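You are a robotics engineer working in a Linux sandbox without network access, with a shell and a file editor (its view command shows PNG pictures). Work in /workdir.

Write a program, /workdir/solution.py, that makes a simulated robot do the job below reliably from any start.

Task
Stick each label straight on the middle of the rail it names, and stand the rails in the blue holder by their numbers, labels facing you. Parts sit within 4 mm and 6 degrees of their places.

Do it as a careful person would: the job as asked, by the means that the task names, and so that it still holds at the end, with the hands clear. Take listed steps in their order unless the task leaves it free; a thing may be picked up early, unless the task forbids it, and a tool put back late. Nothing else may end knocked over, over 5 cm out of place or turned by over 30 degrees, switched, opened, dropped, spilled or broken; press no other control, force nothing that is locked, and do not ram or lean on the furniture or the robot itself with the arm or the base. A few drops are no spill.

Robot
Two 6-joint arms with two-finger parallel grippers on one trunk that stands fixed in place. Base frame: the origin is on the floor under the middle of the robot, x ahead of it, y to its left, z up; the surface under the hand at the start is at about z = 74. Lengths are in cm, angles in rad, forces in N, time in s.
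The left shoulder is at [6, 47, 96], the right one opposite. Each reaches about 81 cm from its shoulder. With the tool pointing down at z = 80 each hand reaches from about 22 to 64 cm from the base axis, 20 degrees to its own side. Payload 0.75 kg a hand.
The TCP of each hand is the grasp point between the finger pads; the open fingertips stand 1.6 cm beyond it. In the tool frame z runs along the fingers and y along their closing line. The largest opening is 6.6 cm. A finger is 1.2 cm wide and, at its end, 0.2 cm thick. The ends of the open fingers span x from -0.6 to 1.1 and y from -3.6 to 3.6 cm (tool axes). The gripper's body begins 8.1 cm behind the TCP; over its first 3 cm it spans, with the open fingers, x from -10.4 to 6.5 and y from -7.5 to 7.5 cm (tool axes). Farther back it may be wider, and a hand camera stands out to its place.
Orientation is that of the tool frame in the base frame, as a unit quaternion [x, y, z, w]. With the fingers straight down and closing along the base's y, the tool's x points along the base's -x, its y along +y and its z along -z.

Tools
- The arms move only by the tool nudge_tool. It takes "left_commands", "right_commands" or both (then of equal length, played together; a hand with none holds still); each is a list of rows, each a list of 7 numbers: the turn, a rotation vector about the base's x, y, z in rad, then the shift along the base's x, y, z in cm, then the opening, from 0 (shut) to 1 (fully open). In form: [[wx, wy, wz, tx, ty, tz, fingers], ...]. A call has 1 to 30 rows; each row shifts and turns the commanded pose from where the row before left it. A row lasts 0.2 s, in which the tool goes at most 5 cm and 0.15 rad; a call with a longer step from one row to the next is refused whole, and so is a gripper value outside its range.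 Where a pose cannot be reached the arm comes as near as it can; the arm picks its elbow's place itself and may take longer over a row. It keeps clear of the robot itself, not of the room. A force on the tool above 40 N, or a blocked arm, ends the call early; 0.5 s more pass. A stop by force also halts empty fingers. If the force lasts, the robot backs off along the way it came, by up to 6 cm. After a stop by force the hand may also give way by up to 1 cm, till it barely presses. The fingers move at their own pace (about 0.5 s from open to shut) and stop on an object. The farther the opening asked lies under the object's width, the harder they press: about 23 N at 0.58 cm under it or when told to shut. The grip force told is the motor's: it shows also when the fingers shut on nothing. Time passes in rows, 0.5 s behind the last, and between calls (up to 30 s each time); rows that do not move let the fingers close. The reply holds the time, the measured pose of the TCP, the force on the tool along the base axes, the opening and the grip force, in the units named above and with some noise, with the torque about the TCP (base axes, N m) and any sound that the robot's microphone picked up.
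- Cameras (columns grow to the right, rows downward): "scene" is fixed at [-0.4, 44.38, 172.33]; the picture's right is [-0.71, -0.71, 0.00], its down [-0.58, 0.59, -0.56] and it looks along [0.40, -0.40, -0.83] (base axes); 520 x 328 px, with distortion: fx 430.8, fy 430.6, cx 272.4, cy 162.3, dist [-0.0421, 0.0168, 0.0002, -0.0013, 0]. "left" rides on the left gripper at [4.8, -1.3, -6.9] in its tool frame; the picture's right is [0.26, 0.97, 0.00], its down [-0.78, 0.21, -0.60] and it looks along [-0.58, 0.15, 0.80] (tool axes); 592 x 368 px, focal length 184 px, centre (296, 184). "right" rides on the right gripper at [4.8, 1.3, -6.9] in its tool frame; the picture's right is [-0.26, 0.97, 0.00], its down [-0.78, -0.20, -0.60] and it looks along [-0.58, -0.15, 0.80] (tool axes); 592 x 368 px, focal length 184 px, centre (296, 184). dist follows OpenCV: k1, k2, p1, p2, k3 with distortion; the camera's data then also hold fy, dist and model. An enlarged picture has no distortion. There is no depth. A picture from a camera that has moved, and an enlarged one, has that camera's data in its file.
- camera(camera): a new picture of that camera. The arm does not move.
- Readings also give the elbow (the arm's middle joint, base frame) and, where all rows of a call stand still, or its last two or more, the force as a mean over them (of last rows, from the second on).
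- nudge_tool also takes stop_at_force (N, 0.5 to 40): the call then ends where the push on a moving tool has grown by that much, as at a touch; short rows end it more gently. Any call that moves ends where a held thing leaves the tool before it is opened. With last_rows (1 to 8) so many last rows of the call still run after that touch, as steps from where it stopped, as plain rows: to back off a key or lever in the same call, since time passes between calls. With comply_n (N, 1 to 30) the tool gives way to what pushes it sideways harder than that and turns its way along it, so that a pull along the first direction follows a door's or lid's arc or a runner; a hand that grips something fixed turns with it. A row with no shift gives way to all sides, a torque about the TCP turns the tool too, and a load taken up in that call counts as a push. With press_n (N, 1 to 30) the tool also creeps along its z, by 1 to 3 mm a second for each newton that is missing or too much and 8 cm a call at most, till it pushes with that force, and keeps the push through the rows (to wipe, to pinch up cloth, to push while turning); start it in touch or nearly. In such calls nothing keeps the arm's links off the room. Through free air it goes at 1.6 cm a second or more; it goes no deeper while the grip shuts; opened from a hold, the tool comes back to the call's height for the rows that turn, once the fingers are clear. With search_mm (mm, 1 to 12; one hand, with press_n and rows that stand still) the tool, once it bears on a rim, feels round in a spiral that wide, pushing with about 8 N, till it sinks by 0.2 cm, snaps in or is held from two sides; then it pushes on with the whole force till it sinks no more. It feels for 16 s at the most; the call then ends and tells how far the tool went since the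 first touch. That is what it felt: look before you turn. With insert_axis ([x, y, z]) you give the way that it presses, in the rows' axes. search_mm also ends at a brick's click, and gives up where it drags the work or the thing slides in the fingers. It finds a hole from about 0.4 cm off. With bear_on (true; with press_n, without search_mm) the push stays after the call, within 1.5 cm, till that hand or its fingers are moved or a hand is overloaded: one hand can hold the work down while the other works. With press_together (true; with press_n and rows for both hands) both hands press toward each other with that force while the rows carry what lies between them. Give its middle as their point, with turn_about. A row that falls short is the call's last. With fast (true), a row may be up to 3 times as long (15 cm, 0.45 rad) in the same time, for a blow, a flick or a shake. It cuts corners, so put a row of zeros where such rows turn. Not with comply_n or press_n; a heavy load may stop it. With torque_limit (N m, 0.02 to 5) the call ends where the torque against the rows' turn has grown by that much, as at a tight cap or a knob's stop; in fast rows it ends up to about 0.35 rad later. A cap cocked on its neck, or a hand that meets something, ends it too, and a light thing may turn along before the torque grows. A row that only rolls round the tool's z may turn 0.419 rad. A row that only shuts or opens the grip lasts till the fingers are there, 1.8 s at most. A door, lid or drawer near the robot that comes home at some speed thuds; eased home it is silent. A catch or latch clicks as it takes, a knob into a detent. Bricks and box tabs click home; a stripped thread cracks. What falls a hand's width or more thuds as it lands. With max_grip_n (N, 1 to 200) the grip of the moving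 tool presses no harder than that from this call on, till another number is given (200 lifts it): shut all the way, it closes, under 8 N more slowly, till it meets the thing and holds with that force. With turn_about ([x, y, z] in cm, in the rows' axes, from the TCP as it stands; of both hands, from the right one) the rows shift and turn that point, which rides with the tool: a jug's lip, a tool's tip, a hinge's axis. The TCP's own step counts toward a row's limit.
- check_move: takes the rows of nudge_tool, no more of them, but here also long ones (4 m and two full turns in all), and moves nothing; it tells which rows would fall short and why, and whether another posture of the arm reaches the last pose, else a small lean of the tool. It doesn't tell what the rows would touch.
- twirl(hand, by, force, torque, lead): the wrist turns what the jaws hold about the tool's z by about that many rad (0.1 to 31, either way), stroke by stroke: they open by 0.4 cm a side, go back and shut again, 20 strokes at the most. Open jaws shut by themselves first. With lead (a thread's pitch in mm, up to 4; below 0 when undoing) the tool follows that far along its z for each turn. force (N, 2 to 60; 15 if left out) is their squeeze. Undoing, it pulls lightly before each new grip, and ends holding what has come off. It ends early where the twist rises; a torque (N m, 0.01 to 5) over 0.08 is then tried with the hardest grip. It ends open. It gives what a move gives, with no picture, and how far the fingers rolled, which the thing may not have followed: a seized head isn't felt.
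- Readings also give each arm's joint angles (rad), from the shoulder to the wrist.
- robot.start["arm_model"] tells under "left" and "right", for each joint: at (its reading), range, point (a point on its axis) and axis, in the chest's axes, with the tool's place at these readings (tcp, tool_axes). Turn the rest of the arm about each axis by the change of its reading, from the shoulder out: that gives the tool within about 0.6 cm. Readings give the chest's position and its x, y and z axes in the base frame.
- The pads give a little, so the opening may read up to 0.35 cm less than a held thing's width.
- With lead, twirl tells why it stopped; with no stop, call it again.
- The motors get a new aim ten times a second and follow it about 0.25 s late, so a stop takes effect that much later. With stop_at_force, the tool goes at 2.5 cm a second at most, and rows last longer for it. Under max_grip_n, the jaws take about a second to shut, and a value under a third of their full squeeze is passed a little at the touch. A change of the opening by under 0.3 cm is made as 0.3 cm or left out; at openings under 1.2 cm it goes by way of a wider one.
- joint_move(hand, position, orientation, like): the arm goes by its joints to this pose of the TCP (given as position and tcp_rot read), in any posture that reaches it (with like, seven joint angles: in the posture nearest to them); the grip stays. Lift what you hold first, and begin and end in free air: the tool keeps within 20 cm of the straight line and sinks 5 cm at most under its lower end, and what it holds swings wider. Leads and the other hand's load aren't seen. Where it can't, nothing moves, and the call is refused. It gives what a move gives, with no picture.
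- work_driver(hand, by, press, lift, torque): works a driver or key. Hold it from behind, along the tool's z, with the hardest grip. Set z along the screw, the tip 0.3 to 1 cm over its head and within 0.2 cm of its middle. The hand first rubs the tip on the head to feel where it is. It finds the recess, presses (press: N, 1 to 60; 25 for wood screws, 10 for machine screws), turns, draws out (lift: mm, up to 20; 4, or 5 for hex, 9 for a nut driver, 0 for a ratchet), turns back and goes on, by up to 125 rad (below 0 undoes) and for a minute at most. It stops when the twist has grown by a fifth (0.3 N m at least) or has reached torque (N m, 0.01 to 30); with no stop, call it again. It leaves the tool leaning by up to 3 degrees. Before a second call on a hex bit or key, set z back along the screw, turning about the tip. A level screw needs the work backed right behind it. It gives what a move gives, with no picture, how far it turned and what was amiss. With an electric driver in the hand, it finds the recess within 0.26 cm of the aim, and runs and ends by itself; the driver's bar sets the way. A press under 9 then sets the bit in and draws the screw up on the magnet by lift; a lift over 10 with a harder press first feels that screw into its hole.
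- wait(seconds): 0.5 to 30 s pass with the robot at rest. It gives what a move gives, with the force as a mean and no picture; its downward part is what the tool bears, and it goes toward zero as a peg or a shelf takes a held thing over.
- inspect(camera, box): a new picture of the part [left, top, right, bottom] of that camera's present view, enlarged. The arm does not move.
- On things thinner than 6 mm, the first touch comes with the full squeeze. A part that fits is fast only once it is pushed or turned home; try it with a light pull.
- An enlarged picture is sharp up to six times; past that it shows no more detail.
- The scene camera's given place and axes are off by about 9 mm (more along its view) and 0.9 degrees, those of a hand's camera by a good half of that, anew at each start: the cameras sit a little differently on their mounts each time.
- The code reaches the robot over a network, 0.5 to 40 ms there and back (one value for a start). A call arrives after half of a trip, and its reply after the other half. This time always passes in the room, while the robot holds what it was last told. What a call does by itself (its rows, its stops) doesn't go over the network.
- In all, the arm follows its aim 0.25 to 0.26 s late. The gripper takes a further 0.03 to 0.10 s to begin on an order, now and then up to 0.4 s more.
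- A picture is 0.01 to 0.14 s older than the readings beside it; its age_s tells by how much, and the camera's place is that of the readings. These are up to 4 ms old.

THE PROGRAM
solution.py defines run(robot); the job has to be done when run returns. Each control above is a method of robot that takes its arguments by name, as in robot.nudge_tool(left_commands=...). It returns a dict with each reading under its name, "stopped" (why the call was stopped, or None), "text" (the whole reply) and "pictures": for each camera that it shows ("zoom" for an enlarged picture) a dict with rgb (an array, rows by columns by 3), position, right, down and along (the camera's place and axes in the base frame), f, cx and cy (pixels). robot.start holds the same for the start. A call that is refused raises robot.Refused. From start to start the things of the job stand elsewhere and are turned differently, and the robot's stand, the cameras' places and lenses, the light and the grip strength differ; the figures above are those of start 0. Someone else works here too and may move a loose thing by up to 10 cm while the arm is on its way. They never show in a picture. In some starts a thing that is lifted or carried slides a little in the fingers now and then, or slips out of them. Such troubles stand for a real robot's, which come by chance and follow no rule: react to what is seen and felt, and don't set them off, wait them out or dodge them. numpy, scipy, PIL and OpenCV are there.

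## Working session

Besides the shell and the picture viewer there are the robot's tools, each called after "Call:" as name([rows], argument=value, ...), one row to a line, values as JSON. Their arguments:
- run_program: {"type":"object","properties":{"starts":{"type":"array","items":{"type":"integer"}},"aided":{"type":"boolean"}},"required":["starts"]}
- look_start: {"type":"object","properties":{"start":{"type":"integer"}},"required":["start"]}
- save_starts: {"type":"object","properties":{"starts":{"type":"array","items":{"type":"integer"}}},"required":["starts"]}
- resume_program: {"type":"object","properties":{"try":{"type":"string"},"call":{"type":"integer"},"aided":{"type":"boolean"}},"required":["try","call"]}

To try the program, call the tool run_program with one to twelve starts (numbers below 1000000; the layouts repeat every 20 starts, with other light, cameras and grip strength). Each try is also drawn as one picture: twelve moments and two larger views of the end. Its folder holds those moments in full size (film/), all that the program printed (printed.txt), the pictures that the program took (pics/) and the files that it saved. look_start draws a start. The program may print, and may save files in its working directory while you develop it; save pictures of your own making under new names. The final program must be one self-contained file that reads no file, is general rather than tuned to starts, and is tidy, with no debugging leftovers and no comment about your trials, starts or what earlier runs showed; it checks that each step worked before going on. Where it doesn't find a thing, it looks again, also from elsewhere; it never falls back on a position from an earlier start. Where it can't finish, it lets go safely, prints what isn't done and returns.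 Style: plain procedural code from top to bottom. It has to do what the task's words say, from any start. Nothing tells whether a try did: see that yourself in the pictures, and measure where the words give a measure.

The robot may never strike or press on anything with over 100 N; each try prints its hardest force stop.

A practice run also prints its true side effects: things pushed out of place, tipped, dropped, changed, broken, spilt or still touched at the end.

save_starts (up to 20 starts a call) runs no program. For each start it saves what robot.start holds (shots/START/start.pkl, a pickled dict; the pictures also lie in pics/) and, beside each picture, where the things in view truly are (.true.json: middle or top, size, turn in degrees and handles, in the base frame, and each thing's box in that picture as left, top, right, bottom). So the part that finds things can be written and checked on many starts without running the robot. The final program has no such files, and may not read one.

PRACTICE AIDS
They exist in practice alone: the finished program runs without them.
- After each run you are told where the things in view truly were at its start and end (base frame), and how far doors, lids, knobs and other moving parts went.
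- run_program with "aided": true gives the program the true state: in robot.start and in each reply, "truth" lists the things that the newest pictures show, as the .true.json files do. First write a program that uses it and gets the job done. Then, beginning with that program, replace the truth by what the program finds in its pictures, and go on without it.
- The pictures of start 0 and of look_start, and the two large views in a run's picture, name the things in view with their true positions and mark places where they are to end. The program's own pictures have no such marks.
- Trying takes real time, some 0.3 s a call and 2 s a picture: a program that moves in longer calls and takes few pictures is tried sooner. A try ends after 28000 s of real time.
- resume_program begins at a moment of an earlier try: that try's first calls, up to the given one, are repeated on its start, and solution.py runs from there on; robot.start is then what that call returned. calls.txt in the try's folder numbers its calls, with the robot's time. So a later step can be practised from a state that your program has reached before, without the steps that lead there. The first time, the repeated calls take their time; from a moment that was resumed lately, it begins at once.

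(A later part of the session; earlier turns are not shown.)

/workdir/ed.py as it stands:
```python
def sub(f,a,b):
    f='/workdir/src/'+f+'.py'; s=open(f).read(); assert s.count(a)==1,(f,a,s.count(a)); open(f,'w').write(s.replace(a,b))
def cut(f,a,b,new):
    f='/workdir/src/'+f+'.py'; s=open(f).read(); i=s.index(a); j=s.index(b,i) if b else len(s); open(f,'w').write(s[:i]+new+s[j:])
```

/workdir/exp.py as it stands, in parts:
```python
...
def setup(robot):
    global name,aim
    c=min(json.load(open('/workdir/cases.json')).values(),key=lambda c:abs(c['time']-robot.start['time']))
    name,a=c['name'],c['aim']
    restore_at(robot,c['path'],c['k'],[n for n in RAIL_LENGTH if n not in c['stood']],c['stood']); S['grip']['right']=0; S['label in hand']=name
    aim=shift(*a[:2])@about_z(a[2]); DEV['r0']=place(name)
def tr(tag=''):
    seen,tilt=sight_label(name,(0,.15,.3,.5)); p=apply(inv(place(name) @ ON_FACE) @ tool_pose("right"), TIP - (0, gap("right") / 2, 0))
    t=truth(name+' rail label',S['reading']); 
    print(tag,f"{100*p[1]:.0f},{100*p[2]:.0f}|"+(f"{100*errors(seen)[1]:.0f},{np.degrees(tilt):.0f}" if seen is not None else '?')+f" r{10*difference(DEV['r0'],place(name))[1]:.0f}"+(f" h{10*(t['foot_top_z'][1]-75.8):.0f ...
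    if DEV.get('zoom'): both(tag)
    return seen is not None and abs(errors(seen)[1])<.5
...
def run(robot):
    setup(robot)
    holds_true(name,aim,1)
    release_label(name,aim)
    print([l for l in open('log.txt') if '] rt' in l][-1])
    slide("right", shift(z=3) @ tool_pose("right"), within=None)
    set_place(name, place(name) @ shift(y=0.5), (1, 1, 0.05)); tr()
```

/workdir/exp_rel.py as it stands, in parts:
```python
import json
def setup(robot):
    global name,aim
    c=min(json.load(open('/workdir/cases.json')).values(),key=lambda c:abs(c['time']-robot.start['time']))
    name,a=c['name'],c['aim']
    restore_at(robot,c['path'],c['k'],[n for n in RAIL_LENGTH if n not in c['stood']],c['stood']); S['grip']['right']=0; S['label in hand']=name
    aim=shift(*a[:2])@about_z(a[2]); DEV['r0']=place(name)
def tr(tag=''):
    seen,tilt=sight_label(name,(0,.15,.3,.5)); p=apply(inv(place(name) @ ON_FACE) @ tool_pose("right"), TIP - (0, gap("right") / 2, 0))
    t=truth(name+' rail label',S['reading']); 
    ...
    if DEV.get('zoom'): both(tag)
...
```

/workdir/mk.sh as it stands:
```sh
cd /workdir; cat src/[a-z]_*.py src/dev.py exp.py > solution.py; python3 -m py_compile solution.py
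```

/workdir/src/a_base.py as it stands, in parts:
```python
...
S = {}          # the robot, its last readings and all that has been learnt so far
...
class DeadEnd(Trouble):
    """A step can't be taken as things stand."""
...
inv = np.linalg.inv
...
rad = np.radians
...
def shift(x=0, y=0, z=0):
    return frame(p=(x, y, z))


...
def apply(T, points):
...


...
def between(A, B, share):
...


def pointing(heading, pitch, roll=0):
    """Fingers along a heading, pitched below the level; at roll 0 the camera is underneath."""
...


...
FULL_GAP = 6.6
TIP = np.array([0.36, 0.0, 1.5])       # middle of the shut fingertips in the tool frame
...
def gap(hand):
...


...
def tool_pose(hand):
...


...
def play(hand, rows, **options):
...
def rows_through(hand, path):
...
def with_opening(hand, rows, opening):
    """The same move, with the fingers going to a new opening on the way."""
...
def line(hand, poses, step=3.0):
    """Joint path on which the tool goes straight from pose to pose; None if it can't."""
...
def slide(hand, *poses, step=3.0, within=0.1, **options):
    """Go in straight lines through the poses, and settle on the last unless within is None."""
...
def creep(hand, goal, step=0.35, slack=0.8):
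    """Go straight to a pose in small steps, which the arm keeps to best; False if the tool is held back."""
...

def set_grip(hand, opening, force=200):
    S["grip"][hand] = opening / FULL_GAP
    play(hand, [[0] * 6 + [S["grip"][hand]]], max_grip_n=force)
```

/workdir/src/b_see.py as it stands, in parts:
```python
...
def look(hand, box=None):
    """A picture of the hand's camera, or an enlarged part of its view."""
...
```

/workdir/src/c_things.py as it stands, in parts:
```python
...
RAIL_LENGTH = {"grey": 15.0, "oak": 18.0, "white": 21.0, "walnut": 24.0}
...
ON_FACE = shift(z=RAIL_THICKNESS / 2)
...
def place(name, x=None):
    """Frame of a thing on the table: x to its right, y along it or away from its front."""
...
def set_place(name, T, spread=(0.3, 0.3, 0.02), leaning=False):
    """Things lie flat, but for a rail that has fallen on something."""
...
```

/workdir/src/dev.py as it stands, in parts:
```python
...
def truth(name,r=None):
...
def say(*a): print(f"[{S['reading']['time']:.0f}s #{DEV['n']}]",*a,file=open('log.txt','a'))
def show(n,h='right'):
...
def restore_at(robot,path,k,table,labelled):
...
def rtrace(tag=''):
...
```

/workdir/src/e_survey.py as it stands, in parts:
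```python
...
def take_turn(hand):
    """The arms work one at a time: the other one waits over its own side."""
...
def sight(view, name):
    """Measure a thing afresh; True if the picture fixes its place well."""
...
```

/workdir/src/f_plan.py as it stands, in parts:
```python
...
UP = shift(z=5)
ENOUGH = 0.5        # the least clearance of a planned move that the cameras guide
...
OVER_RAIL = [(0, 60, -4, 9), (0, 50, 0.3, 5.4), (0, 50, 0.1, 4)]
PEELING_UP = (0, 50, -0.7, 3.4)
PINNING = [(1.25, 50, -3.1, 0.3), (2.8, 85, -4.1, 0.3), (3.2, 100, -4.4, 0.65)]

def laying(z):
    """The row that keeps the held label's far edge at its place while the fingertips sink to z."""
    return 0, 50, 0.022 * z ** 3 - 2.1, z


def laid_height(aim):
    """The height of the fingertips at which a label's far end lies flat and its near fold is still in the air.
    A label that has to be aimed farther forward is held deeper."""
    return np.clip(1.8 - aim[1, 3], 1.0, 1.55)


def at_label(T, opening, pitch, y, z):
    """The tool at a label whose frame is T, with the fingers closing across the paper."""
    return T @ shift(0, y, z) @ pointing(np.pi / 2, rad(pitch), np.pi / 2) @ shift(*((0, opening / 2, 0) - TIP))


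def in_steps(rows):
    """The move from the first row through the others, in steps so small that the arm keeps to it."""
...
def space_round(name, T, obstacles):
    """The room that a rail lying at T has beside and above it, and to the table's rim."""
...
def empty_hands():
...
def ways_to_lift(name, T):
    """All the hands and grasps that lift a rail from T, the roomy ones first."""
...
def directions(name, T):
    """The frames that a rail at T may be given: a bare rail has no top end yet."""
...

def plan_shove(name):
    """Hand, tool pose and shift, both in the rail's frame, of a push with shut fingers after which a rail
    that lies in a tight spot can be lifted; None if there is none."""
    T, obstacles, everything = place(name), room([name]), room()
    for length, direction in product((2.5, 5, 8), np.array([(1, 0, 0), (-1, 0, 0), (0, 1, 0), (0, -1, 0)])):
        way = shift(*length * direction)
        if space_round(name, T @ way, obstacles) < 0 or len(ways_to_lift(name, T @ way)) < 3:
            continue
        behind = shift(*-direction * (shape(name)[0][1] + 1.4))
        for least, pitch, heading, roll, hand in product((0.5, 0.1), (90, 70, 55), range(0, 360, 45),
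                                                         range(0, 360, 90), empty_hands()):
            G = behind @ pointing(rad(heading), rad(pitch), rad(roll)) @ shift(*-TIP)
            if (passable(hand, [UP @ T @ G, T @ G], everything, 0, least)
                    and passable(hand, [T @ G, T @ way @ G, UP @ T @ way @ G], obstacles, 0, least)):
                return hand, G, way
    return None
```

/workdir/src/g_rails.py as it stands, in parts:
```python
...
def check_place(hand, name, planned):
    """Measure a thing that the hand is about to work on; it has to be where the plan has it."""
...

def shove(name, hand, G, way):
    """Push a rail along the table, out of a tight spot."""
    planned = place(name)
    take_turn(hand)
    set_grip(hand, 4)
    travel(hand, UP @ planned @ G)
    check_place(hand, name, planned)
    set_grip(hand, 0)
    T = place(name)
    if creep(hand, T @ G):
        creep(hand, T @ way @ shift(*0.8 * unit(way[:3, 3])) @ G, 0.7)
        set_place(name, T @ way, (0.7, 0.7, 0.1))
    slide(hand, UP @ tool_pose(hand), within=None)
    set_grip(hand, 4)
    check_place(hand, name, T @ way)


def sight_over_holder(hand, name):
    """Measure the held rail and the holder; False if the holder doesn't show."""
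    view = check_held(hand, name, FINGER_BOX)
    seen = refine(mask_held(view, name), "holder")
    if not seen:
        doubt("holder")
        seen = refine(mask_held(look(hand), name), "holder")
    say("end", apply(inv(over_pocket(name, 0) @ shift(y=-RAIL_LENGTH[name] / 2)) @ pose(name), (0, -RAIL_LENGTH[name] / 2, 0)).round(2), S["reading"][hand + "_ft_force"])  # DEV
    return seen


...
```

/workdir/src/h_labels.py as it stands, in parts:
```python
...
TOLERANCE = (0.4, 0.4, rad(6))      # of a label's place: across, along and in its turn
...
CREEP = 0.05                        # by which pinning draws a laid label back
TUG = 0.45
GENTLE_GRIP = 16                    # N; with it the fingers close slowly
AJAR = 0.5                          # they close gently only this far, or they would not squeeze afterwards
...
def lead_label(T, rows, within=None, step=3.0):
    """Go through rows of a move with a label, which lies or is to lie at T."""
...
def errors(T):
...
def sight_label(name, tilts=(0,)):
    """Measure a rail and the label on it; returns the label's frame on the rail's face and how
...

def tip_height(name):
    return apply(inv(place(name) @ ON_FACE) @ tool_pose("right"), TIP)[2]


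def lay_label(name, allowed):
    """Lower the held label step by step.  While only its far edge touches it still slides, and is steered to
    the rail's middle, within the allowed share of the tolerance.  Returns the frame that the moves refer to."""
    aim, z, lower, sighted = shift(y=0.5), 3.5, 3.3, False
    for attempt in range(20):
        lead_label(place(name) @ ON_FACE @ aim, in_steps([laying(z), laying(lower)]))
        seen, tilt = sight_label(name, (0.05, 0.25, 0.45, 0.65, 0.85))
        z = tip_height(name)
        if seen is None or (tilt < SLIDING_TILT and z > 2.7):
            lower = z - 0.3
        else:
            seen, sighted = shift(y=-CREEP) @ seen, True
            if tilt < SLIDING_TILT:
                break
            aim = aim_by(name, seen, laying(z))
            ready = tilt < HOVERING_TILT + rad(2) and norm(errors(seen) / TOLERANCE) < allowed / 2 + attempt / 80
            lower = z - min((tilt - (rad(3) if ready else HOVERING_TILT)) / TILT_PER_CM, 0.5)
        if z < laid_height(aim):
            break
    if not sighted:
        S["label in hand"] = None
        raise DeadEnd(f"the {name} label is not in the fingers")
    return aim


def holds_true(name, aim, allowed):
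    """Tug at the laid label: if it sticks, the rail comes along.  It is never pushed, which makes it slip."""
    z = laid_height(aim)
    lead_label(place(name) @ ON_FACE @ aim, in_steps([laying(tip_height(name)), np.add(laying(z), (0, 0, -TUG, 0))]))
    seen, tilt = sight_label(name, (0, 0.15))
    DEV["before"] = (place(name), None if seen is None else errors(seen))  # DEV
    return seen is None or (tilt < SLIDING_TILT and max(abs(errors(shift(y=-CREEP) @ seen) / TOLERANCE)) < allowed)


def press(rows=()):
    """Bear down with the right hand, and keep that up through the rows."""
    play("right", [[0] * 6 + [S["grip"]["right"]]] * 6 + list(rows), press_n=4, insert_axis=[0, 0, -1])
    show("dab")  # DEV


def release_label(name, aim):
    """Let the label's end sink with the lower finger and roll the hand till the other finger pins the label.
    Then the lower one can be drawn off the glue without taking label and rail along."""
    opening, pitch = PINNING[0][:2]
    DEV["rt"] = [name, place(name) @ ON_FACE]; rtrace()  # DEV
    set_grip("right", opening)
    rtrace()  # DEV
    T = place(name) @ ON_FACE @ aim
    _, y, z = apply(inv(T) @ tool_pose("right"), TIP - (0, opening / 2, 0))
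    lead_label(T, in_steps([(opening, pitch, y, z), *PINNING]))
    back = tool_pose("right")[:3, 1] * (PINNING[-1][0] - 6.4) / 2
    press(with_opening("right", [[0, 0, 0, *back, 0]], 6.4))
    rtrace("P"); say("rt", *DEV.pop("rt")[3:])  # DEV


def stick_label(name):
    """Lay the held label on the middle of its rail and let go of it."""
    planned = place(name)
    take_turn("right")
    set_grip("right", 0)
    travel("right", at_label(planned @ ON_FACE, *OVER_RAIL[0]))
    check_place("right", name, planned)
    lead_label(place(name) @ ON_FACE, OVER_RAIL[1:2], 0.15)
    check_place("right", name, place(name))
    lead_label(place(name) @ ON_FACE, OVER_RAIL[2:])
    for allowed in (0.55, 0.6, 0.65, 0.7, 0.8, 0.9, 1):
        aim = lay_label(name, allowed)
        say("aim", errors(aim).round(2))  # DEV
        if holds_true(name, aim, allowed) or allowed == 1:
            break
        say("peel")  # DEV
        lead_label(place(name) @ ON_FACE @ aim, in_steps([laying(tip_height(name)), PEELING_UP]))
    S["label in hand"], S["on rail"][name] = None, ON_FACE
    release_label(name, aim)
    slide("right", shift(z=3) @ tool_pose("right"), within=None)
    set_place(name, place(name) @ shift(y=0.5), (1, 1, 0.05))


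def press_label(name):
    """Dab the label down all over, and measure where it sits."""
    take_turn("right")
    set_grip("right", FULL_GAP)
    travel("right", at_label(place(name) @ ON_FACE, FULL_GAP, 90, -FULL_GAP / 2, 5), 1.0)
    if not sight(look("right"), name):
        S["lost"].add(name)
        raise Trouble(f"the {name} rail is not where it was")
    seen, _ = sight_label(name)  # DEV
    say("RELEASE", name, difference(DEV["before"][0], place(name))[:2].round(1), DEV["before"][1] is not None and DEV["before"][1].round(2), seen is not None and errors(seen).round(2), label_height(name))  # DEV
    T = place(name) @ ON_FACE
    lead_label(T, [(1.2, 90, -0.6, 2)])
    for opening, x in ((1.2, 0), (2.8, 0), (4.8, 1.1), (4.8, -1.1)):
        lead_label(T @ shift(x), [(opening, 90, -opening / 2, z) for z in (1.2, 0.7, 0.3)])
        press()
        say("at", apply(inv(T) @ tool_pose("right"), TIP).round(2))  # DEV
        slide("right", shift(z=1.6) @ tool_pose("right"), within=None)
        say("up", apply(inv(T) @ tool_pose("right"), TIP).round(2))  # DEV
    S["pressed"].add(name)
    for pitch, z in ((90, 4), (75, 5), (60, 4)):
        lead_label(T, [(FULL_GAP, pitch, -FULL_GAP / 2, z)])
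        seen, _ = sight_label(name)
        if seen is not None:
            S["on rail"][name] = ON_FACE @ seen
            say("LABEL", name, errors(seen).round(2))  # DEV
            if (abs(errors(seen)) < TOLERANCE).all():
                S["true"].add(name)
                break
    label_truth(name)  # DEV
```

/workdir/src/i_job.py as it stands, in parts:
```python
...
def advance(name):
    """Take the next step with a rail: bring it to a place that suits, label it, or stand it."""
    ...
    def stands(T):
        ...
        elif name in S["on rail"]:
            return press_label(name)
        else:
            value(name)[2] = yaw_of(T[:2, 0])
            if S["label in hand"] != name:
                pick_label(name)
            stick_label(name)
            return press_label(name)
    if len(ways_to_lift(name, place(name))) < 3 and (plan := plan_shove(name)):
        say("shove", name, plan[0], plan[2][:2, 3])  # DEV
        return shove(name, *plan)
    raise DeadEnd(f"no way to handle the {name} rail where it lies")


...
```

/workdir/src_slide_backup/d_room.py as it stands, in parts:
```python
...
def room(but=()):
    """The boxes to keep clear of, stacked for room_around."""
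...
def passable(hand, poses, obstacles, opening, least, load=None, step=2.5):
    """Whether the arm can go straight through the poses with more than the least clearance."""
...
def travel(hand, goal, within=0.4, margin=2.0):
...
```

```bash
cd /workdir && cat > e2.py <<'EOF'
from ed import *
cut('f_plan','PEELING_UP =','\n\n\ndef laying','PINNING = [(1.25, 50, -2.75, 0.2), (2.8, 85, -4.0, 0.3), (3.2, 100, -4.3, 0.65)]')
cut('f_plan','def laid_height','def at_label','''def laid(aim):
    """The row in which all but the held end of a label lies flat.  One that has to be aimed farther forward is
    held deeper, and so has to come lower."""
    return laying(np.clip(1.35 - aim[1, 3], 0.7, 1.15))


''')
sub('h_labels','TUG = 0.45\n','')
cut('h_labels','def tip_height','def lay_label','''def present_row(T):
    """The row of a move with a label at T in which the right hand now stands."""
    G = inv(T) @ tool_pose("right")
    opening = S["grip"]["right"] * FULL_GAP
    return opening, np.degrees(np.arctan2(-G[2, 2], G[1, 2])), *apply(G, TIP - (0, opening / 2, 0))[1:]


def lead_on(name, aim, *rows):
    T = place(name) @ ON_FACE @ aim
    lead_label(T, in_steps([present_row(T), *rows]))


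''')
cut('h_labels','    aim, z, lower, sighted = shift','        if seen is None or','''    aim, lower, sighted = shift(y=0.5), 3.3, False
    for attempt in range(20):
        lead_on(name, aim, laying(lower))
        seen, tilt = sight_label(name, (0.05, 0.25, 0.45, 0.65, 0.85))
        z = present_row(place(name) @ ON_FACE)[3]
''')
sub('h_labels','if z < laid_height(aim):','if z < 1.3:')
cut('h_labels','def holds_true','def press(','''def sits_true(name, allowed):
    """False if the label is seen to lie farther off than the allowed share of the tolerance."""
    seen, _ = sight_label(name, (0, 0.15))
    DEV["before"] = (place(name), None if seen is None else errors(seen))  # DEV
    return seen is None or max(abs(errors(seen) / TOLERANCE)) < allowed


def poise(name, aim):
    """Let the label's end sink with the finger that it sticks to, and roll the other finger over the label."""
    DEV["rt"] = [name, place(name) @ ON_FACE]; rtrace()  # DEV
    set_grip("right", PINNING[0][0])
    rtrace()  # DEV
    lead_on(name, aim, *PINNING)
    set_place(name, place(name) @ shift(y=-0.6), (0.3, 0.6, 0.03))        # the label draws the rail along


def peel_up(name, aim):
    """Pinch the end of a label that lies askew again, and lift it off the rail."""
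    _, _, y, z = present_row(place(name) @ ON_FACE @ aim)
    say("peel", round(gap("right")))  # DEV
    lead_on(name, aim, (0, 50, y, max(z, 0.8)))
    set_grip("right", 0)
    lead_on(name, aim, (0, 50, y + 1.4, 3.4))


''')
cut('h_labels','def release_label','def stick_label','''def release_label():
    """Pin the label with one finger, and draw the other one off the glue."""
    back = tool_pose("right")[:3, 1] * (PINNING[-1][0] - 6.4) / 2
    press(with_opening("right", [[0, 0, 0, *back, 0]], 6.4))
    rtrace("P"); say("rt", *DEV.pop("rt")[3:])  # DEV
    slide("right", shift(z=3) @ tool_pose("right"), within=None)


''')
cut('h_labels','    for allowed in (0.55','    set_place(name, place(name) @ shift(y=0.5)','''    for allowed in (0.55, 0.6, 0.65, 0.7, 0.8, 0.9, np.inf):
        aim = lay_label(name, min(allowed, 1))
        say("aim", errors(aim).round(2))  # DEV
        lead_on(name, aim, laid(aim))
        if sits_true(name, allowed):
            poise(name, aim)
            if sits_true(name, max(allowed, 0.75)):
                break
        peel_up(name, aim)
    S["label in hand"], S["on rail"][name] = None, ON_FACE
    release_label()
''')
EOF
python3 e2.py; cat exp_rel.py - > exp.py <<'EOF'
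def run(robot):
    global aim
    setup(robot)
    for k in range(3):
        lead_on(name, aim, laid(aim)); tr('laid')
        poise(name,aim); print(*DEV['rt'][3:]); tr('poised')
        if k==2: break
        DEV.pop('rt'); peel_up(name,aim); tr('peeled')
        aim=lay_label(name,.6); print(errors(aim))
    release_label()
    set_place(name, place(name) @ shift(y=0.5), (1, 1, 0.05)); tr()
EOF
bash mk.sh
```

```text
(no output)
```

Call:
resume_program(try="139_start131", call=298, aided=true)

```text
start 131: the program ran to its end; ended at 484 s after 142 calls; force stops 0; side effects: none; picture: runs/142_start131/film.png
truly, at the start (base frame, cm): walnut rail middle [32.2, -9.0, 74.9], turned -81.0 degrees; walnut rail label middle [31.0, -59.3, 81.6], turned -56.0 degrees; white rail middle [43.7, 18.5, 74.9], turned -44.0 degrees; white rail label middle [24.3, -49.3, 81.6], turned -56.0 degrees; oak rail middle [34.2, 1.4, 74.9], turned -100.0 degrees; oak rail label middle [34.3, -64.3, 81.6], turned -56.0 degrees; grey rail middle [27.2, -31.7, 74.9], turned -27.0 degrees; grey rail label middle [27.7, -54.3, 81.6], turned -56.0 degrees; labelling leaflet middle [69.2, -27.3, 87.3], turned -87.0 degrees; part label dispenser middle [32.8, -54.5, 77.7], turned -56.0 degrees
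truly, at the end (base frame, cm): walnut rail middle [32.2, -9.0, 74.9], turned -81.0 degrees; walnut rail label middle [31.0, -59.3, 81.5], turned -56.0 degrees; white rail middle [43.7, 18.5, 74.9], turned -44.0 degrees; white rail label middle [24.3, -49.3, 81.5], turned -56.0 degrees; oak rail middle [28.6, -24.6, 74.9], turned -164.0 degrees; oak rail label middle [28.7, -24.4, 75.8], turned -165.0 degrees; grey rail middle [42.0, -38.8, 82.3], turned -90.0 degrees; grey rail label middle [41.1, -38.7, 82.4], turned -90.0 degrees; part label dispenser middle [32.8, -54.5, 77.7], turned -56.0 degrees; labelling leaflet middle [69.2, -27.3, 87.3], turned -87.0 degrees
laid -176,105|-5,3 r-1 h19 t4 f2;-18,10|r0 2,h19,t4; -22,6|r0 1,h14,t6; -21,2|r1 -0,h12,t12; -21,1|r1 -0,h11,t11; -25,1|r1 -0,h10,t10; -28,2|r1 -0,h8,t7; -30,2|r-0 -1,h4,t3; -30,3|r-0 -1,h3,t2; -34,2|r-0 -1,h3,t2; -36,3^-8,5|r-0 -1,h3,t2; -37,5^-9,4|r-0 -1,h3,t2; -38,6^-6,2|r-0 -1,h2,t1; -37,6^-5,1|r-0 -1,h1,t0;
poised -380,65|-13,1 r0 h1 t0 f-4;peeled -228,335|-9,0 r-1 h1 t0 f-4;[0.  0.5 0. ]
laid -165,79|-9,0 r-1 h1 t0 f4;-17,8|r0 -1,h1,t0; -21,3|r0 -1,h1,t0; -23,2|r0 -1,h1,t0; -27,2|r0 -2,h1,t0; -27,2|r0 -2,h1,t0; -28,3|r-1 -1,h1,t0; -31,3|r-1 -1,h1,t0; -32,4|r-1 -1,h1,t0; -35,4|r-1 -1,h1,t0; -35,5^-7,5|r-1 -1,h1,t0; -36,6^-4,3|r-1 -1,h1,t0; -38,7^-6,2|r-1 -1,h1,t0;
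poised -390,73|-13,2 r-0 h1 t0 f-5;peeled -231,346|-8,0 r-2 h1 t0 f-4;[0.  0.5 0. ]
laid -150,76|-11,0 r-2 h1 t0 f2;-15,8|r0 -1,h1,t0; -21,3|r0 -1,h1,t0; -23,3|r0 -1,h1,t0; -25,2|r0 -0,h1,t0; -27,2|r0 -1,h1,t0; -28,2|r-1 -1,h1,t0; -30,2|r-1 -1,h1,t0; -31,2|r-1 -1,h1,t0; -35,3^-7,5|r-1 -1,h1,t0; -35,5^-7,5|r-1 -1,h1,t0; -36,6^-4,3|r-1 -1,h1,t0; -37,7^-6,1|r-1 -1,h1,t0;
poised -378,70|-14,2 r-2 h1 t0 f-3; -767,367|-11,0 r7 h1 t0 f-4;
```

Call:
resume_program(try="139_start127", call=587, aided=true)

```text
start 127: the program ran to its end; ended at 769 s after 144 calls; force stops 0; side effects: none; picture: runs/143_start127/film.png
truly, at the start (base frame, cm): walnut rail middle [42.7, -1.4, 74.9], turned -82.0 degrees; walnut rail label middle [47.3, -62.8, 81.6], turned -87.0 degrees; white rail middle [39.6, 23.9, 74.9], turned 5.0 degrees; white rail label middle [46.7, -50.8, 81.6], turned -87.0 degrees; oak rail middle [43.0, 7.5, 74.9], turned -90.0 degrees; oak rail label middle [47.6, -68.8, 81.6], turned -87.0 degrees; grey rail middle [32.5, -22.0, 74.9], turned 27.0 degrees; grey rail label middle [47.0, -56.8, 81.6], turned -87.0 degrees; labelling leaflet middle [76.0, -23.7, 87.3], turned -75.0 degrees
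truly, at the end (base frame, cm): walnut rail middle [42.7, -1.4, 74.9], turned -82.0 degrees; walnut rail label middle [47.5, -62.8, 81.5], turned -87.0 degrees; white rail middle [30.7, -19.9, 74.9], turned 0.0 degrees; white rail label middle [30.7, -20.0, 75.8], turned -179.0 degrees; oak rail middle [51.9, -26.6, 83.8], turned -90.0 degrees; oak rail label middle [51.0, -26.6, 82.7], turned -90.0 degrees; grey rail middle [52.0, -33.7, 82.3], turned 90.0 degrees; grey rail label middle [51.0, -33.9, 82.5], turned -90.0 degrees
laid -178,102|1,0 r-1 h17 t2 f2;-18,10|r0 5,h17,t2; -23,6|r0 2,h13,t15; -23,3|r0 2,h10,t0; -23,1|r0 2,h8,t8; -25,1|r0 1,h7,t7; -27,1|r0 1,h4,t4; -30,2|r0 1,h1,t0; -32,1|r0 1,h1,t0; -36,4|r0 1,h1,t0; -37,4|r0 1,h1,t0; -37,4^-9,4|r0 1,h1,t0; -37,5^-6,3|r0 1,h1,t0; -39,7^-8,2|r0 1,h1,t0;
poised -402,72|0,0 r0 h1 t0 f-4;peeled -247,337|2,1 r-1 h1 t0 f-4;[0.  0.5 0. ]
laid -180,90|1,0 r-1 h1 t0 f2;-18,9|r0 1,h1,t0; -23,5|r0 1,h1,t0; -21,1|r0 1,h1,t0; -23,1|r-1 1,h1,t0; -25,1|r-2 1,h1,t0; -26,2|r-2 1,h1,t0; -28,2|r-2 1,h1,t0; -30,2|r-2 1,h1,t0; -33,1^-5,4|r-2 1,h1,t0; -34,5^-7,5|r-2 1,h1,t0; -35,6^-3,3|r-2 1,h1,t0; -36,7^-5,1|r-2 1,h1,t0;
poised -364,69|0,0 r-3 h1 t0 f-4;peeled -203,341|2,1 r-4 h1 t0 f-6;[0.  0.5 0. ]
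laid -169,75|-0,1 r-4 h1 t0 f2;-17,7|r0 1,h1,t0; -22,4|r0 1,h1,t0; -22,1|r0 1,h1,t0; -23,1|r-3 1,h1,t0; -23,1|r-3 1,h1,t0; -24,1|r-4 1,h1,t0; -24,3|r-5 1,h1,t0; -27,4|r-5 1,h1,t0; -29,4|r-5 1,h1,t0; -29,6^-2,6|r-5 1,h1,t0; -32,6^-0,3|r-5 1,h1,t0; -33,9^-2,3|r-5 1,h1,t0;
poised -350,86|-2,0 r-6 h1 t0 f-3; -633,347|0,0 r-7 h1 t0 f-5;
```

```bash
cd /workdir && cat exp_rel.py - > exp.py <<'EOF'
def run(robot):
    global aim
    setup(robot); P0=PINNING[0]
    for k in range(3):
        PINNING[0]=(1.25,50,-3.1,.5) if k<2 else P0
        lead_on(name, aim, laying(1.5) if k<2 else laid(aim)); tr('laid')
        poise(name,aim); print(*DEV['rt'][3::4]); tr('poised')
        if k==2: break
        n=len(DEV['rt']); peel_up(name,aim); print(*DEV.pop('rt')[n::2]); tr('peeled')
        aim=lay_label(name,.6); print(errors(aim))
    release_label()
    set_place(name, place(name) @ shift(y=0.5), (1, 1, 0.05)); tr()
EOF
bash mk.sh
```

```text
(no output)
```

Call:
resume_program(try="139_start131", call=298, aided=true)

```text
start 131: the program ran to its end; ended at 481 s after 138 calls; force stops 0; side effects: none; picture: runs/144_start131/film.png
truly, at the start (base frame, cm): walnut rail middle [32.2, -9.0, 74.9], turned -81.0 degrees; walnut rail label middle [31.0, -59.3, 81.6], turned -56.0 degrees; white rail middle [43.7, 18.5, 74.9], turned -44.0 degrees; white rail label middle [24.3, -49.3, 81.6], turned -56.0 degrees; oak rail middle [34.2, 1.4, 74.9], turned -100.0 degrees; oak rail label middle [34.3, -64.3, 81.6], turned -56.0 degrees; grey rail middle [27.2, -31.7, 74.9], turned -27.0 degrees; grey rail label middle [27.7, -54.3, 81.6], turned -56.0 degrees; labelling leaflet middle [69.2, -27.3, 87.3], turned -87.0 degrees; part label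 dispenser middle [32.8, -54.5, 77.7], turned -56.0 degrees
truly, at the end (base frame, cm): walnut rail middle [32.2, -9.0, 74.9], turned -81.0 degrees; walnut rail label middle [31.0, -59.3, 81.5], turned -56.0 degrees; white rail middle [43.7, 18.5, 74.9], turned -44.0 degrees; white rail label middle [24.3, -49.3, 81.5], turned -56.0 degrees; oak rail middle [28.1, -24.3, 74.9], turned -164.0 degrees; oak rail label middle [28.3, -24.1, 75.8], turned -165.0 degrees; grey rail middle [42.0, -38.8, 82.3], turned -90.0 degrees; grey rail label middle [41.1, -38.7, 82.4], turned -90.0 degrees; part label dispenser middle [32.8, -54.5, 77.7], turned -56.0 degrees; labelling leaflet middle [69.2, -27.3, 87.3], turned -87.0 degrees
laid -176,107|-4,3 r3 h19 t5 f1;-18,11|r0 2,h19,t5; -23,1|r-6 1,h10,t3; -28,4|r-6 -0,h11,t11; -32,7^-0,1|r-6 -1,h1,t0;
poised -333,69|-14,4 r-2 h1 t0 f-3;-31,7^-3,4|r-6 -1,h1,t0; -32,8|r-6 -1,h1,t0; -31,7|r-6 -1,h1,t0; -32,8|r-6 -1,h1,t0; -32,8|r-6 -1,h1,t0; -29,13|r-6 -1,h1,t0; -25,19|r-6 -1,h1,t0; -21,26|r-6 -1,h1,t0; -17,31|r-6 -1,h1,t0;
peeled -166,349|-9,0 r-3 h1 t0 f-4;[0.  0.5 0. ]
laid -147,139|-9,0 r-3 h1 t0 f3;-15,14|r0 -1,h1,t0; -30,3|r0 -2,h1,t0; -35,4|r0 -2,h1,t0; -38,7^-7,2|r0 -2,h1,t0;
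poised -395,72|-14,2 r-1 h1 t0 f-4;-37,7^-9,4|r0 -2,h1,t0; -37,7|r0 -2,h1,t0; -38,8|r0 -2,h1,t0; -37,8|r0 -2,h1,t0; -38,8|r0 -2,h1,t0; -35,14|r0 -2,h1,t0; -33,20|r0 -2,h1,t0; -27,25|r0 -2,h1,t0; -25,31|r0 -2,h1,t0;
peeled -234,338|-8,0 r-3 h1 t0 f-4;[0.  0.5 0. ]
laid -162,77|-6,0 r-3 h1 t0 f4;-16,8|r0 -2,h1,t0; -25,2|r-2 -1,h1,t0; -34,3^-6,5|r-2 -1,h1,t0;
poised -385,82|-13,2 r-3 h1 t0 f-3; -742,387|-8,0 r3 h1 t0 f-5;
```

Call:
resume_program(try="139_start127", call=398, aided=true)

```text
start 127: the program ran to its end; ended at 576 s after 138 calls; force stops 0; side effects: none; picture: runs/145_start127/film.png
truly, at the start (base frame, cm): walnut rail middle [42.7, -1.4, 74.9], turned -82.0 degrees; walnut rail label middle [47.3, -62.8, 81.6], turned -87.0 degrees; white rail middle [39.6, 23.9, 74.9], turned 5.0 degrees; white rail label middle [46.7, -50.8, 81.6], turned -87.0 degrees; oak rail middle [43.0, 7.5, 74.9], turned -90.0 degrees; oak rail label middle [47.6, -68.8, 81.6], turned -87.0 degrees; grey rail middle [32.5, -22.0, 74.9], turned 27.0 degrees; grey rail label middle [47.0, -56.8, 81.6], turned -87.0 degrees; labelling leaflet middle [76.0, -23.7, 87.3], turned -75.0 degrees
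truly, at the end (base frame, cm): walnut rail middle [42.7, -1.4, 74.9], turned -82.0 degrees; walnut rail label middle [47.4, -62.9, 81.5], turned -87.0 degrees; white rail middle [39.6, 23.9, 74.9], turned 5.0 degrees; white rail label middle [46.7, -50.9, 81.5], turned -87.0 degrees; oak rail middle [35.1, -19.8, 74.9], turned -176.0 degrees; oak rail label middle [35.1, -19.9, 75.8], turned -176.0 degrees; grey rail middle [52.0, -33.7, 82.3], turned 90.0 degrees; grey rail label middle [51.0, -33.9, 82.5], turned -90.0 degrees; labelling leaflet middle [76.0, -23.7, 87.3], turned -75.0 degrees
laid -164,148|6,0 r-1 h22 t15 f-0;-16,15|r0 4,h22,t15; -27,2|r-2 0,h7,t6; -28,4|r-6 1,h10,t9; -27,7^5,1|r-11 2,h13,t1;
poised -281,69|-1,2 r-10 h13 t1 f-3;-25,8^3,6|r-11 3,h15,t0; -26,8|r-11 2,h15,t16; -25,7|r-12 2,h13,t16; -24,7|r-13 2,h13,t15; -19,11|r-18 5,h16,t0; -18,16|r-15 5,h21,t13; -16,22|r-15 6,h27,t32; -10,28|r-15 8,h33,t56; -1,34|r-23 13,h38,t84;
peeled -50,336|? r-20 h38 t84 f-5;[0.  0.5 0. ]
laid -185,139|15,0 r-32 h19 t6 f2;-19,14|r0 4,h19,t6; -24,2|r-3 2,h8,t0; -25,4|r-9 3,h10,t0; -26,8^6,2|r-12 3,h15,t8;
poised -273,79|6,5 r-42 h15 t8 f-2;-25,8^3,5|r-12 3,h15,t6; -24,9|r-12 3,h15,t14; -27,9|r-12 2,h1,t0; -27,8|r-12 2,h1,t0; -28,9|r-12 2,h1,t0; -25,13|r-12 2,h1,t0; -20,19|r-12 2,h1,t0; -16,26|r-12 2,h1,t0; -12,31|r-12 2,h1,t0;
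peeled -104,334|13,0 r-43 h1 t0 f-4;[0.  0.5 0. ]
laid -161,75|14,0 r-43 h1 t0 f2;-16,8|r0 2,h1,t0; -25,1|r-3 1,h1,t0; -28,4|r-5 1,h1,t0;
poised -330,70|9,4 r-47 h1 t0 f-4; -716,324|14,0 r-38 h1 t0 f-5;
```

```bash
cd /workdir && cat > e2.py <<'EOF'
from ed import *
cut('h_labels','        lead_on(name, aim, laid(aim))','        peel_up(name, aim)\n    S[','''        if sits_true(name, allowed):
            lead_on(name, aim, laid(aim))
            if sits_true(name, allowed + 0.05):
                poise(name, aim)
                if sits_true(name, allowed + 0.3):
                    break
''')
EOF
python3 e2.py; grep -h "SETBACK" runs/*/log.txt | sed 's/^\[[0-9]*s #[0-9]*\] SETBACK//; s/grey\|oak\|white\|walnut/X/' | sort | uniq -c | sort -rn | head -30; for f in runs/*/log.txt; do grep -m1 -H "not where it was" $f; done | sed 's/runs.//; s/.log.txt//; s/SETBACK the//; s/is not where it was//' | tr '\n' ' '
```

```text
    132  the X label stayed on the dispenser
     68  no way to handle the X rail where it lies
     43  the X is not where it was
     31  can't find the X
     26  the right arm can't reach
     24  the X rail is not in the fingers
     24  can't get at the X label
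     23  the right arm is held back
     22  the X label doesn't stand out from the dispenser
     12  the fingers met something at the label
     11  the right arm was stopped on its way
     10  the right arm was stopped with the X rail
      9  the left arm can't reach
      8  the left arm was stopped on its way
      7  the left arm was stopped with the X rail
      7  the left arm is held back
      7  the holder is not under the X rail
      6  can't see the X label in the fingers
      4  the fingers met something at the X rail
      3  the X rail won't go into its pocket
      3  the X rail doesn't stand in its pocket
      3  the X label is not in the fingers
      3  can't see how the X rail lies in the hand
      2  the X rail is not where it was
      2  dispose the right arm can't reach
      2  can't find the dispenser
      1  the dispenser is not where it was
      1  can't find the holder
028_start23:[394s #76]  oak  035_start41:[415s #81]  white  036_start49:[258s #52]  grey  041_start61:[374s #67]  oak  041_start64:[521s #103]  white  044_start72:[125s #26]  grey  044_start74:[405s #68]  grey  053_start98:[618s #117]  white  065_start121:[214s #37]  oak  065_start125:[339s #66]  oak  069_start120:[106s #22]  grey  069_start126:[869s #159]  walnut  069_start127:[108s #22]  grey  069_start131:[112s #23]  grey  074_start126:[119s #22]  grey  089_start161:[1520s #256]  walnut  096_start184:[353s #64]  oak  096_start191:[1046s #179]  white  096_start192:[320s #61]  oak  105_start196:[128s #24]  grey  114_start192:[273s #51]  grey  114_start194:[413s #65]  oak  114_start198:[634s #104]  walnut  114_start200:[311s #54]  grey  120_start120:[921s #142]  grey  120_start126:[141s #25]  grey  120_start127:[327s #57]  oak  120_start131:[259s #44]  grey  126_start198:[145s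 #26]  grey  134_start120:[344s #58]  oak  134_start126:[431s #70]  oak rail  134_start127:[584s #97]  white  134_start131:[135s #25]  grey  134_start145:[549s #89]  white  134_start192:[136s #24]  grey  134_start196:[592s #103]  white  
```

```bash
cd /workdir && for f in runs/0[3-9]*/log.txt runs/1*/log.txt; do grep -B3 -m1 "not where it was" $f | sed 's/^\[\([0-9]*\)s #[0-9]*\]/\1/' | cut -c1-48 | awk -v f=${f:5:12} '{a[NR]=$0} END{if(NR&&a[3]~/check/)print f, "|",a[2],"|",a[3]}'; done | sed 's/  */ /g'
```

```text
035_start41/ | 395 carry white left [ 28. -21.] | 415 check white [-6.16 -4.86 0. ]
036_start49/ | 183 tip [ 0.02 -1.45 0.49] ('rail true-est', [- | 258 check grey [-2.81 0.72 -0.33]
041_start61/ | 362 carry oak right [ 30. -24.] | 374 check oak [-5.64 7.16 -0.02]
041_start64/ | 507 carry white left [ 26. -12.] | 521 check white [2.38 0.68 0.01]
044_start72/ | 120 slip [ 0. -1.91 -0.77 -0. 0. -0. ] | 125 check grey [0.09 1.87 0. ]
044_start74/ | 392 truth [[35.4, -8.3, 74.9], -160.0, 0] | 405 check grey [-0.68 -2.55 0.07]
053_start98/ | 582 carry white left [32. 6.] | 618 check white [-1.78 5.17 -0.02] False
065_start121 | 193 carry oak right [ 44. -54.] | 214 check oak [ 0.08 8.02 -0. ] False
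065_start125 | 320 carry oak left [ 28. -12.] | 339 check oak [-0.39 5.99 -0. ] True
069_start120 | 99 carry grey right [ 30. -12.] | 106 check grey [ 1.46 -0.33 -0.08] True
069_start126 | 864 held rail not measured | 869 check walnut [-0.02 2.7 0. ] True
069_start127 | 95 carry grey right [ 36. -24.] | 108 check grey [-4.3 3.91 -0.01] True
069_start131 | 94 carry grey right [ 32. -21.] | 112 check grey [ 0.47 -1.75 0.01] False
074_start126 | 103 carry grey right [ 28. -15.] | 119 check grey [-5.93 -4.37 -0.03] True
089_start161 | 1510 check walnut [ 0.04 -0.84 -0.02] False | 1520 check walnut [0.29 1.62 0.01] True
096_start184 | 337 carry oak right [ 26. -12.] | 353 check oak [ 5.67 -0.86 -0.02] True
096_start191 | 1030 match white [1.13 0.77] [-12.2 0. ] 0.13 | 1046 check white [5.6 7.54 0.02] True
096_start192 | 294 carry oak left [ 32. -12.] | 320 check oak [-3.91 8.87 0.01] False
105_start196 | 113 carry grey right [32. -9.] | 128 check grey [-6.02 -5.16 0.01] True
114_start192 | 256 carry grey left [ 32. -12.] | 273 check grey [ 0.33 -1.65 -0. ] True
114_start194 | 388 carry oak left [ 36. -12.] | 413 check oak [0.02 0.34 0.01] False
114_start198 | 621 match walnut [-0.23 1.81] [15.4 0. ] 0.29 | 634 check walnut [-0.12 8.3 0.01] True
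114_start200 | 306 standing [-0.29 0. 0.23 0.02 -0. 0.0 | 311 check grey [-0.27 -7.27 -0.13] False
120_start120 | 906 raise grey right [0 1] | 921 check grey [ 0.21 -2.61 -0.02] True
120_start126 | 119 carry grey right [ 28. -18.] | 141 check grey [ 2.47 -7.69 0.01] False
120_start127 | 297 carry oak right [ 36. -24.] | 327 check oak [9.62 1.75 0.01] False
120_start131 | 254 raise grey right [0 0] | 259 check grey [ 0.78 -3.42 -0.04] True
126_start198 | 119 carry grey right [ 32. -24.] | 145 check grey [ 6.54 -6.11 -0.03] False
134_start120 | 337 slip [ 0.01 -3.09 -1.06 0.01 0. 0. ] | 344 check oak [-0.05 3.01 -0. ] True
134_start127 | 583 check white [-0.16 0.2 -0. ] True | 584 check white [-2.84 1.09 0.01] True
134_start131 | 118 carry grey right [ 28. -24.] | 135 check grey [0.25 8.14 0.02] False
134_start145 | 546 check white [ 0.05 0.15 -0. ] True | 549 check white [-5.55 -0.24 0. ] True
134_start192 | 122 carry grey right [ 32. -12.] | 136 check grey [ 5.06 -2.57 -0.03] True
134_start196 | 563 carry white left [28. -9.] | 592 check white [-4.82 6.25 -0. ] False
```

```bash
cd /workdir && cat > e2.py <<'EOF'
from ed import *
cut('f_plan','def plan_shove',None,'''def plan_drag(name, suits):
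    """Hand, tool pose and shift, both in the rail's frame, with which shut fingers draw a rail from a tight or
    far spot to one that suits or from which it can be lifted; None if there are none."""
    T, obstacles = place(name), room([name])
    space, lifts = min(space_round(name, T, obstacles), 0), len(ways_to_lift(name, T))
    touches = [(hand, ON_FACE @ shift(y=share * RAIL_LENGTH[name]) @ pointing(*rad((heading, pitch, roll))) @ shift(*-TIP))
               for share, pitch, heading, roll, hand in product((0, 0.2, -0.2, 0.4, -0.4), (90, 70, 55, 40),
                                                                range(0, 360, 30), (0, 90, 180, 270), empty_hands())]
    touches = [(hand, G) for hand, G in touches if passable(hand, [UP @ T @ G, T @ G], obstacles, 0, ENOUGH, step=5)]
    for length, direction in product((3, 6, 9, 13), rad(range(0, 360, 30))) if touches else ():
        way = shift(length * np.cos(direction), length * np.sin(direction))
        if any(space_round(name, between(T, T @ way, share), obstacles) < space - 0.1 for share in (0.15, 0.4, 0.7, 1)):
            continue
        if any(map(suits, directions(name, T @ way))) or len(ways_to_lift(name, T @ way)) > lifts + 4:
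            for hand, G in touches:
                if passable(hand, [T @ G, T @ way @ G, UP @ T @ way @ G], obstacles, 0, ENOUGH):
                    return hand, G, way
    return None
''')
cut('g_rails','def shove','def sight_over_holder','''def drag(name, hand, G, way):
    """Bear on a rail with the fingertips and draw it along the table."""
    planned = place(name)
    take_turn(hand)
    set_grip(hand, 4)
    travel(hand, UP @ planned @ G)
    check_place(hand, name, planned)
    set_grip(hand, 0)
    T = shift(z=0.3) @ place(name)
    path = line(hand, [T @ G, T @ G, T @ way @ G], 0.4)
    if path and creep(hand, T @ G, 0.6):
        press(hand, rows_through(hand, path[:25]), 6)
        set_place(name, tool_pose(hand) @ inv(G), (0.7, 0.7, 0.1))
    slide(hand, UP @ tool_pose(hand), within=None)
    set_grip(hand, 4)
    check_place(hand, name, place(name))


''')
s=open('src/h_labels.py').read(); i=s.index('def press(rows'); j=s.index('def release_label'); s=s[:i]+s[j:]
s=s.replace('    press(with_opening','    press("right", with_opening').replace('        press()\n','        press("right")\n'); open('src/h_labels.py','w').write(s)
sub('a_base','def set_grip','''def press(hand, rows=(), force=4):
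    """Bear down, and keep that up through the rows."""
    play(hand, [[0] * 6 + [S["grip"][hand]]] * 6 + list(rows), press_n=force, insert_axis=[0, 0, -1])
    show("dab", hand)  # DEV


def set_grip''')
cut('i_job','    if len(ways_to_lift','    raise DeadEnd(f"no way','''    if plan := plan_drag(name, suits):
        say("shove", name, plan[0], plan[2][:2, 3])  # DEV
        return drag(name, *plan)
''')
import re
for f in ('f_plan','g_rails'):
    s=open(f'src/{f}.py').read()
    s=re.sub(r'(?<![_a-z])drag(?![(a-z])','trail',s); open(f'src/{f}.py','w').write(s)
sub('g_rails','path = line(hand, [T @ G, T @ G, T @ way @ G], 0.4)','path = line(hand, [T @ G, T @ G, T @ way @ G], 0.6)')
sub('g_rails','path[:25]','path')
EOF
python3 e2.py; grep -n "trail" src/*.py | cut -c1-150; grep -n "^\[1[23][0-9]s" runs/134_start192/log.txt | head; awk '$0~/ 13[5-8]\.[0-9]* s/' runs/134_start192/calls.txt | head -5
```

```text
src/f_plan.py:82:def tipped(name, T, twist, trail, angle, fallen=False):
src/f_plan.py:84:    would come to lie if it fell from there.  With trail, that end trails along the table toward the hand."""
src/f_plan.py:86:    foot = (T @ hinge @ shift(y=trail * RAIL_LENGTH[name] * (1 - np.cos(rad(angle))))
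src/f_plan.py:87:            @ about_z(twist * (angle / 90) ** (1 + trail)))
src/f_plan.py:93:def raising(name, T, twist, trail):
src/f_plan.py:94:    return [tipped(name, T, twist, trail, angle) for angle in TIPPING]
src/f_plan.py:126:    """Hand, grasp, twist and trail that take a rail lying at T to its pocket; None if there are none.
src/f_plan.py:133:        for trail, twist in product((0, 0.5, 1), (total, total / 2, 0)):
src/f_plan.py:134:            if space_round(name, tipped(name, T, twist, trail, TIPPING[CLEAR_OF_TABLE], fallen=True), obstacles) < space:
src/f_plan.py:136:            poses = raising(name, T, twist, trail)
src/f_plan.py:138:                return hand, G, twist, trail
src/g_rails.py:176:def stand(name, hand, G, twist, trail):
src/g_rails.py:179:    poses = raising(name, place(name), twist, trail)
1:[122s #23] [[0.6, 1.2, 0.2, 1.0], [0.2, 3.8, 2.3, 1.9], [2.0, 2.9, 3.6, 0.3], [2.7, 0.2, 2.6, 1.9]] [[-0.2, -0.6, -0.6, -0.0], [0.2, 0.2, -0.3, -2.2], [-2.3, -1.2, -0.6, 0.0], [-0.4, -0.9, -1.6, -0.3]] {'white': 2, 'grey': 4, 'walnut': 1, 'oak': 3}
2:[122s #23] carry grey right [ 32. -12.]
3:[136s #24] check grey [ 5.06 -2.57 -0.03] True
4:[136s #24] SETBACK the grey is not where it was
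5:[136s #24]   reading None [6.6, 6.6]
6:[136s #24]   truth [[21.9, -6.0, 74.9], 174.0, 0]
7:[138s #24] SETBACK no way to handle the grey rail where it lies
8:[138s #24]   reading None [6.6, 6.6]
9:[138s #24]   truth [[21.9, -6.0, 74.9], 174.0, 0]
65 135.5 s nudge_tool
66 135.5 s camera
67 136.2 s inspect
68 137.0 s nudge_tool
69 137.7 s nudge_tool
```

```bash
cd /workdir && cat pl1.py | head -40; nproc; cat > exp.py <<'EOF'
def run(robot):
    import time
    restore_at(robot,'134_start192',24,list(RAIL_LENGTH),[]); S['pressed']=set(); S['label in hand']=None
    for k in range(2):
        t=time.time()
        try: advance('grey')
        except Trouble as e: print(e)
        print(time.time()-t, truth('grey rail')['centre'], truth('grey rail')['yaw'])
    print(open('log.txt').read())
EOF
bash mk.sh
```

```text
import numpy as np,cv2,sys,glob
rows=[]
for d in sorted(glob.glob(f'runs/{sys.argv[1]}*')):
    D=np.load(d+'/hyst.npy'); ims=[]
    for j in range(6):
        im=np.full((260,300,3),255,np.uint8); e=D[:,j]-D[:,6+j]
        for g in (-.02,-.01,0,.01,.02): cv2.line(im,(0,int(130-g*5000)),(300,int(130-g*5000)),(200,200,200),1)
        P=np.c_[np.arange(len(e))*295/len(e),130-e*5000].astype(np.int32); cv2.polylines(im,[P],False,(200,0,0),1,cv2.LINE_AA); cv2.line(im,(299,0),(299,260),(0,0,0)); ims.append(im)
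    rows.append(np.hstack(ims))
cv2.imwrite('v/m1.png',np.vstack(rows))
2
```

Call:
resume_program(try="134_start192", call=66, aided=true)

```text
start 192: the program ran to its end; ended at 177 s after 31 calls; force stops 0; side effects: none; picture: runs/146_start192/film.png
truly, at the start (base frame, cm): walnut rail middle [32.8, 8.7, 74.9], turned -90.0 degrees; walnut rail label middle [45.3, -49.6, 81.6], turned -104.0 degrees; white rail middle [32.9, 30.7, 74.9], turned -104.0 degrees; white rail label middle [48.3, -38.0, 81.6], turned -104.0 degrees; oak rail middle [40.4, 16.8, 74.9], turned -93.0 degrees; oak rail label middle [43.8, -55.4, 81.6], turned -104.0 degrees; grey rail middle [26.6, -9.0, 74.9], turned 176.0 degrees; grey rail label middle [46.8, -43.8, 81.6], turned -104.0 degrees; labelling leaflet middle [70.6, -9.1, 87.3], turned -107.0 degrees; ribbon box middle [80.0, 29.0, 76.5], turned -100.0 degrees
truly, at the end (base frame, cm): walnut rail middle [32.8, 8.7, 74.9], turned -90.0 degrees; walnut rail label middle [45.3, -49.6, 81.6], turned -104.0 degrees; white rail middle [32.9, 30.7, 74.9], turned -104.0 degrees; white rail label middle [48.3, -38.0, 81.6], turned -104.0 degrees; oak rail middle [40.4, 16.8, 74.9], turned -93.0 degrees; oak rail label middle [43.8, -55.4, 81.6], turned -104.0 degrees; grey rail middle [22.7, -6.1, 74.9], turned 171.0 degrees; grey rail label middle [46.8, -43.8, 81.6], turned -104.0 degrees; part label dispenser middle [50.1, -47.7, 77.7], turned -104.0 degrees
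the grey is not where it was
4.23222017288208 [21.9, -6.0, 74.9] 174.0
18.627609491348267 [22.7, -6.1, 74.9] 171.0
[136s #0] carry grey right [ 32. -12.]
[141s #1] check grey [ 4.96 -2.47 -0.03] True
[141s #1] shove grey left [-3.  0.]
[163s #2] check grey [ 0.1  -0.22 -0.  ] True
[173s #2] dab [23.82 -6.24 77.27] [-4.6, 8.7, 8.4] gap 0.0 25.0  
[175s #3] check grey [ 1.16 -0.31 -0.03] True
```

```bash
cd /workdir && cat > exp.py <<'EOF'
def run(robot):
    import time
    restore_at(robot,'134_start192',24,list(RAIL_LENGTH),[]); S['pressed']=set(); S['label in hand']=None
    name='grey'; sight(look('right'),name)
    for hand,pitch,force,dx in (('right',90,6,1),('right',90,3,-1),('right',70,10,1)):
        T=place(name); G=next(G for h in range(0,360,30) for r in (0,90,180,270) if passable(hand,[UP@T@(G:=ON_FACE@pointing(*rad((h,pitch,r)))@shift(*-TIP)),T@G],room([name]),0,.5))
        set_grip(hand,4); travel(hand,UP@T@G); sight(look(hand),name); set_grip(hand,0); creep(hand,shift(z=.3)@place(name)@G,.6)
        for k in range(4):
            print(apply(tool_pose(hand),TIP).round(1),truth('grey rail')['centre'][:2],S['reading'][hand+'_ft_force'],end=';')
            press(hand,[[0,0,0,.5*dx,-.5*(dx<0),0,0]]*4*(k>0),force)
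        print(apply(tool_pose(hand),TIP).round(1),truth('grey rail')['centre'][:2])
        slide(hand,UP@tool_pose(hand),within=None); set_grip(hand,4); sight(look(hand),name)
EOF
bash mk.sh
```

```text
(no output)
```

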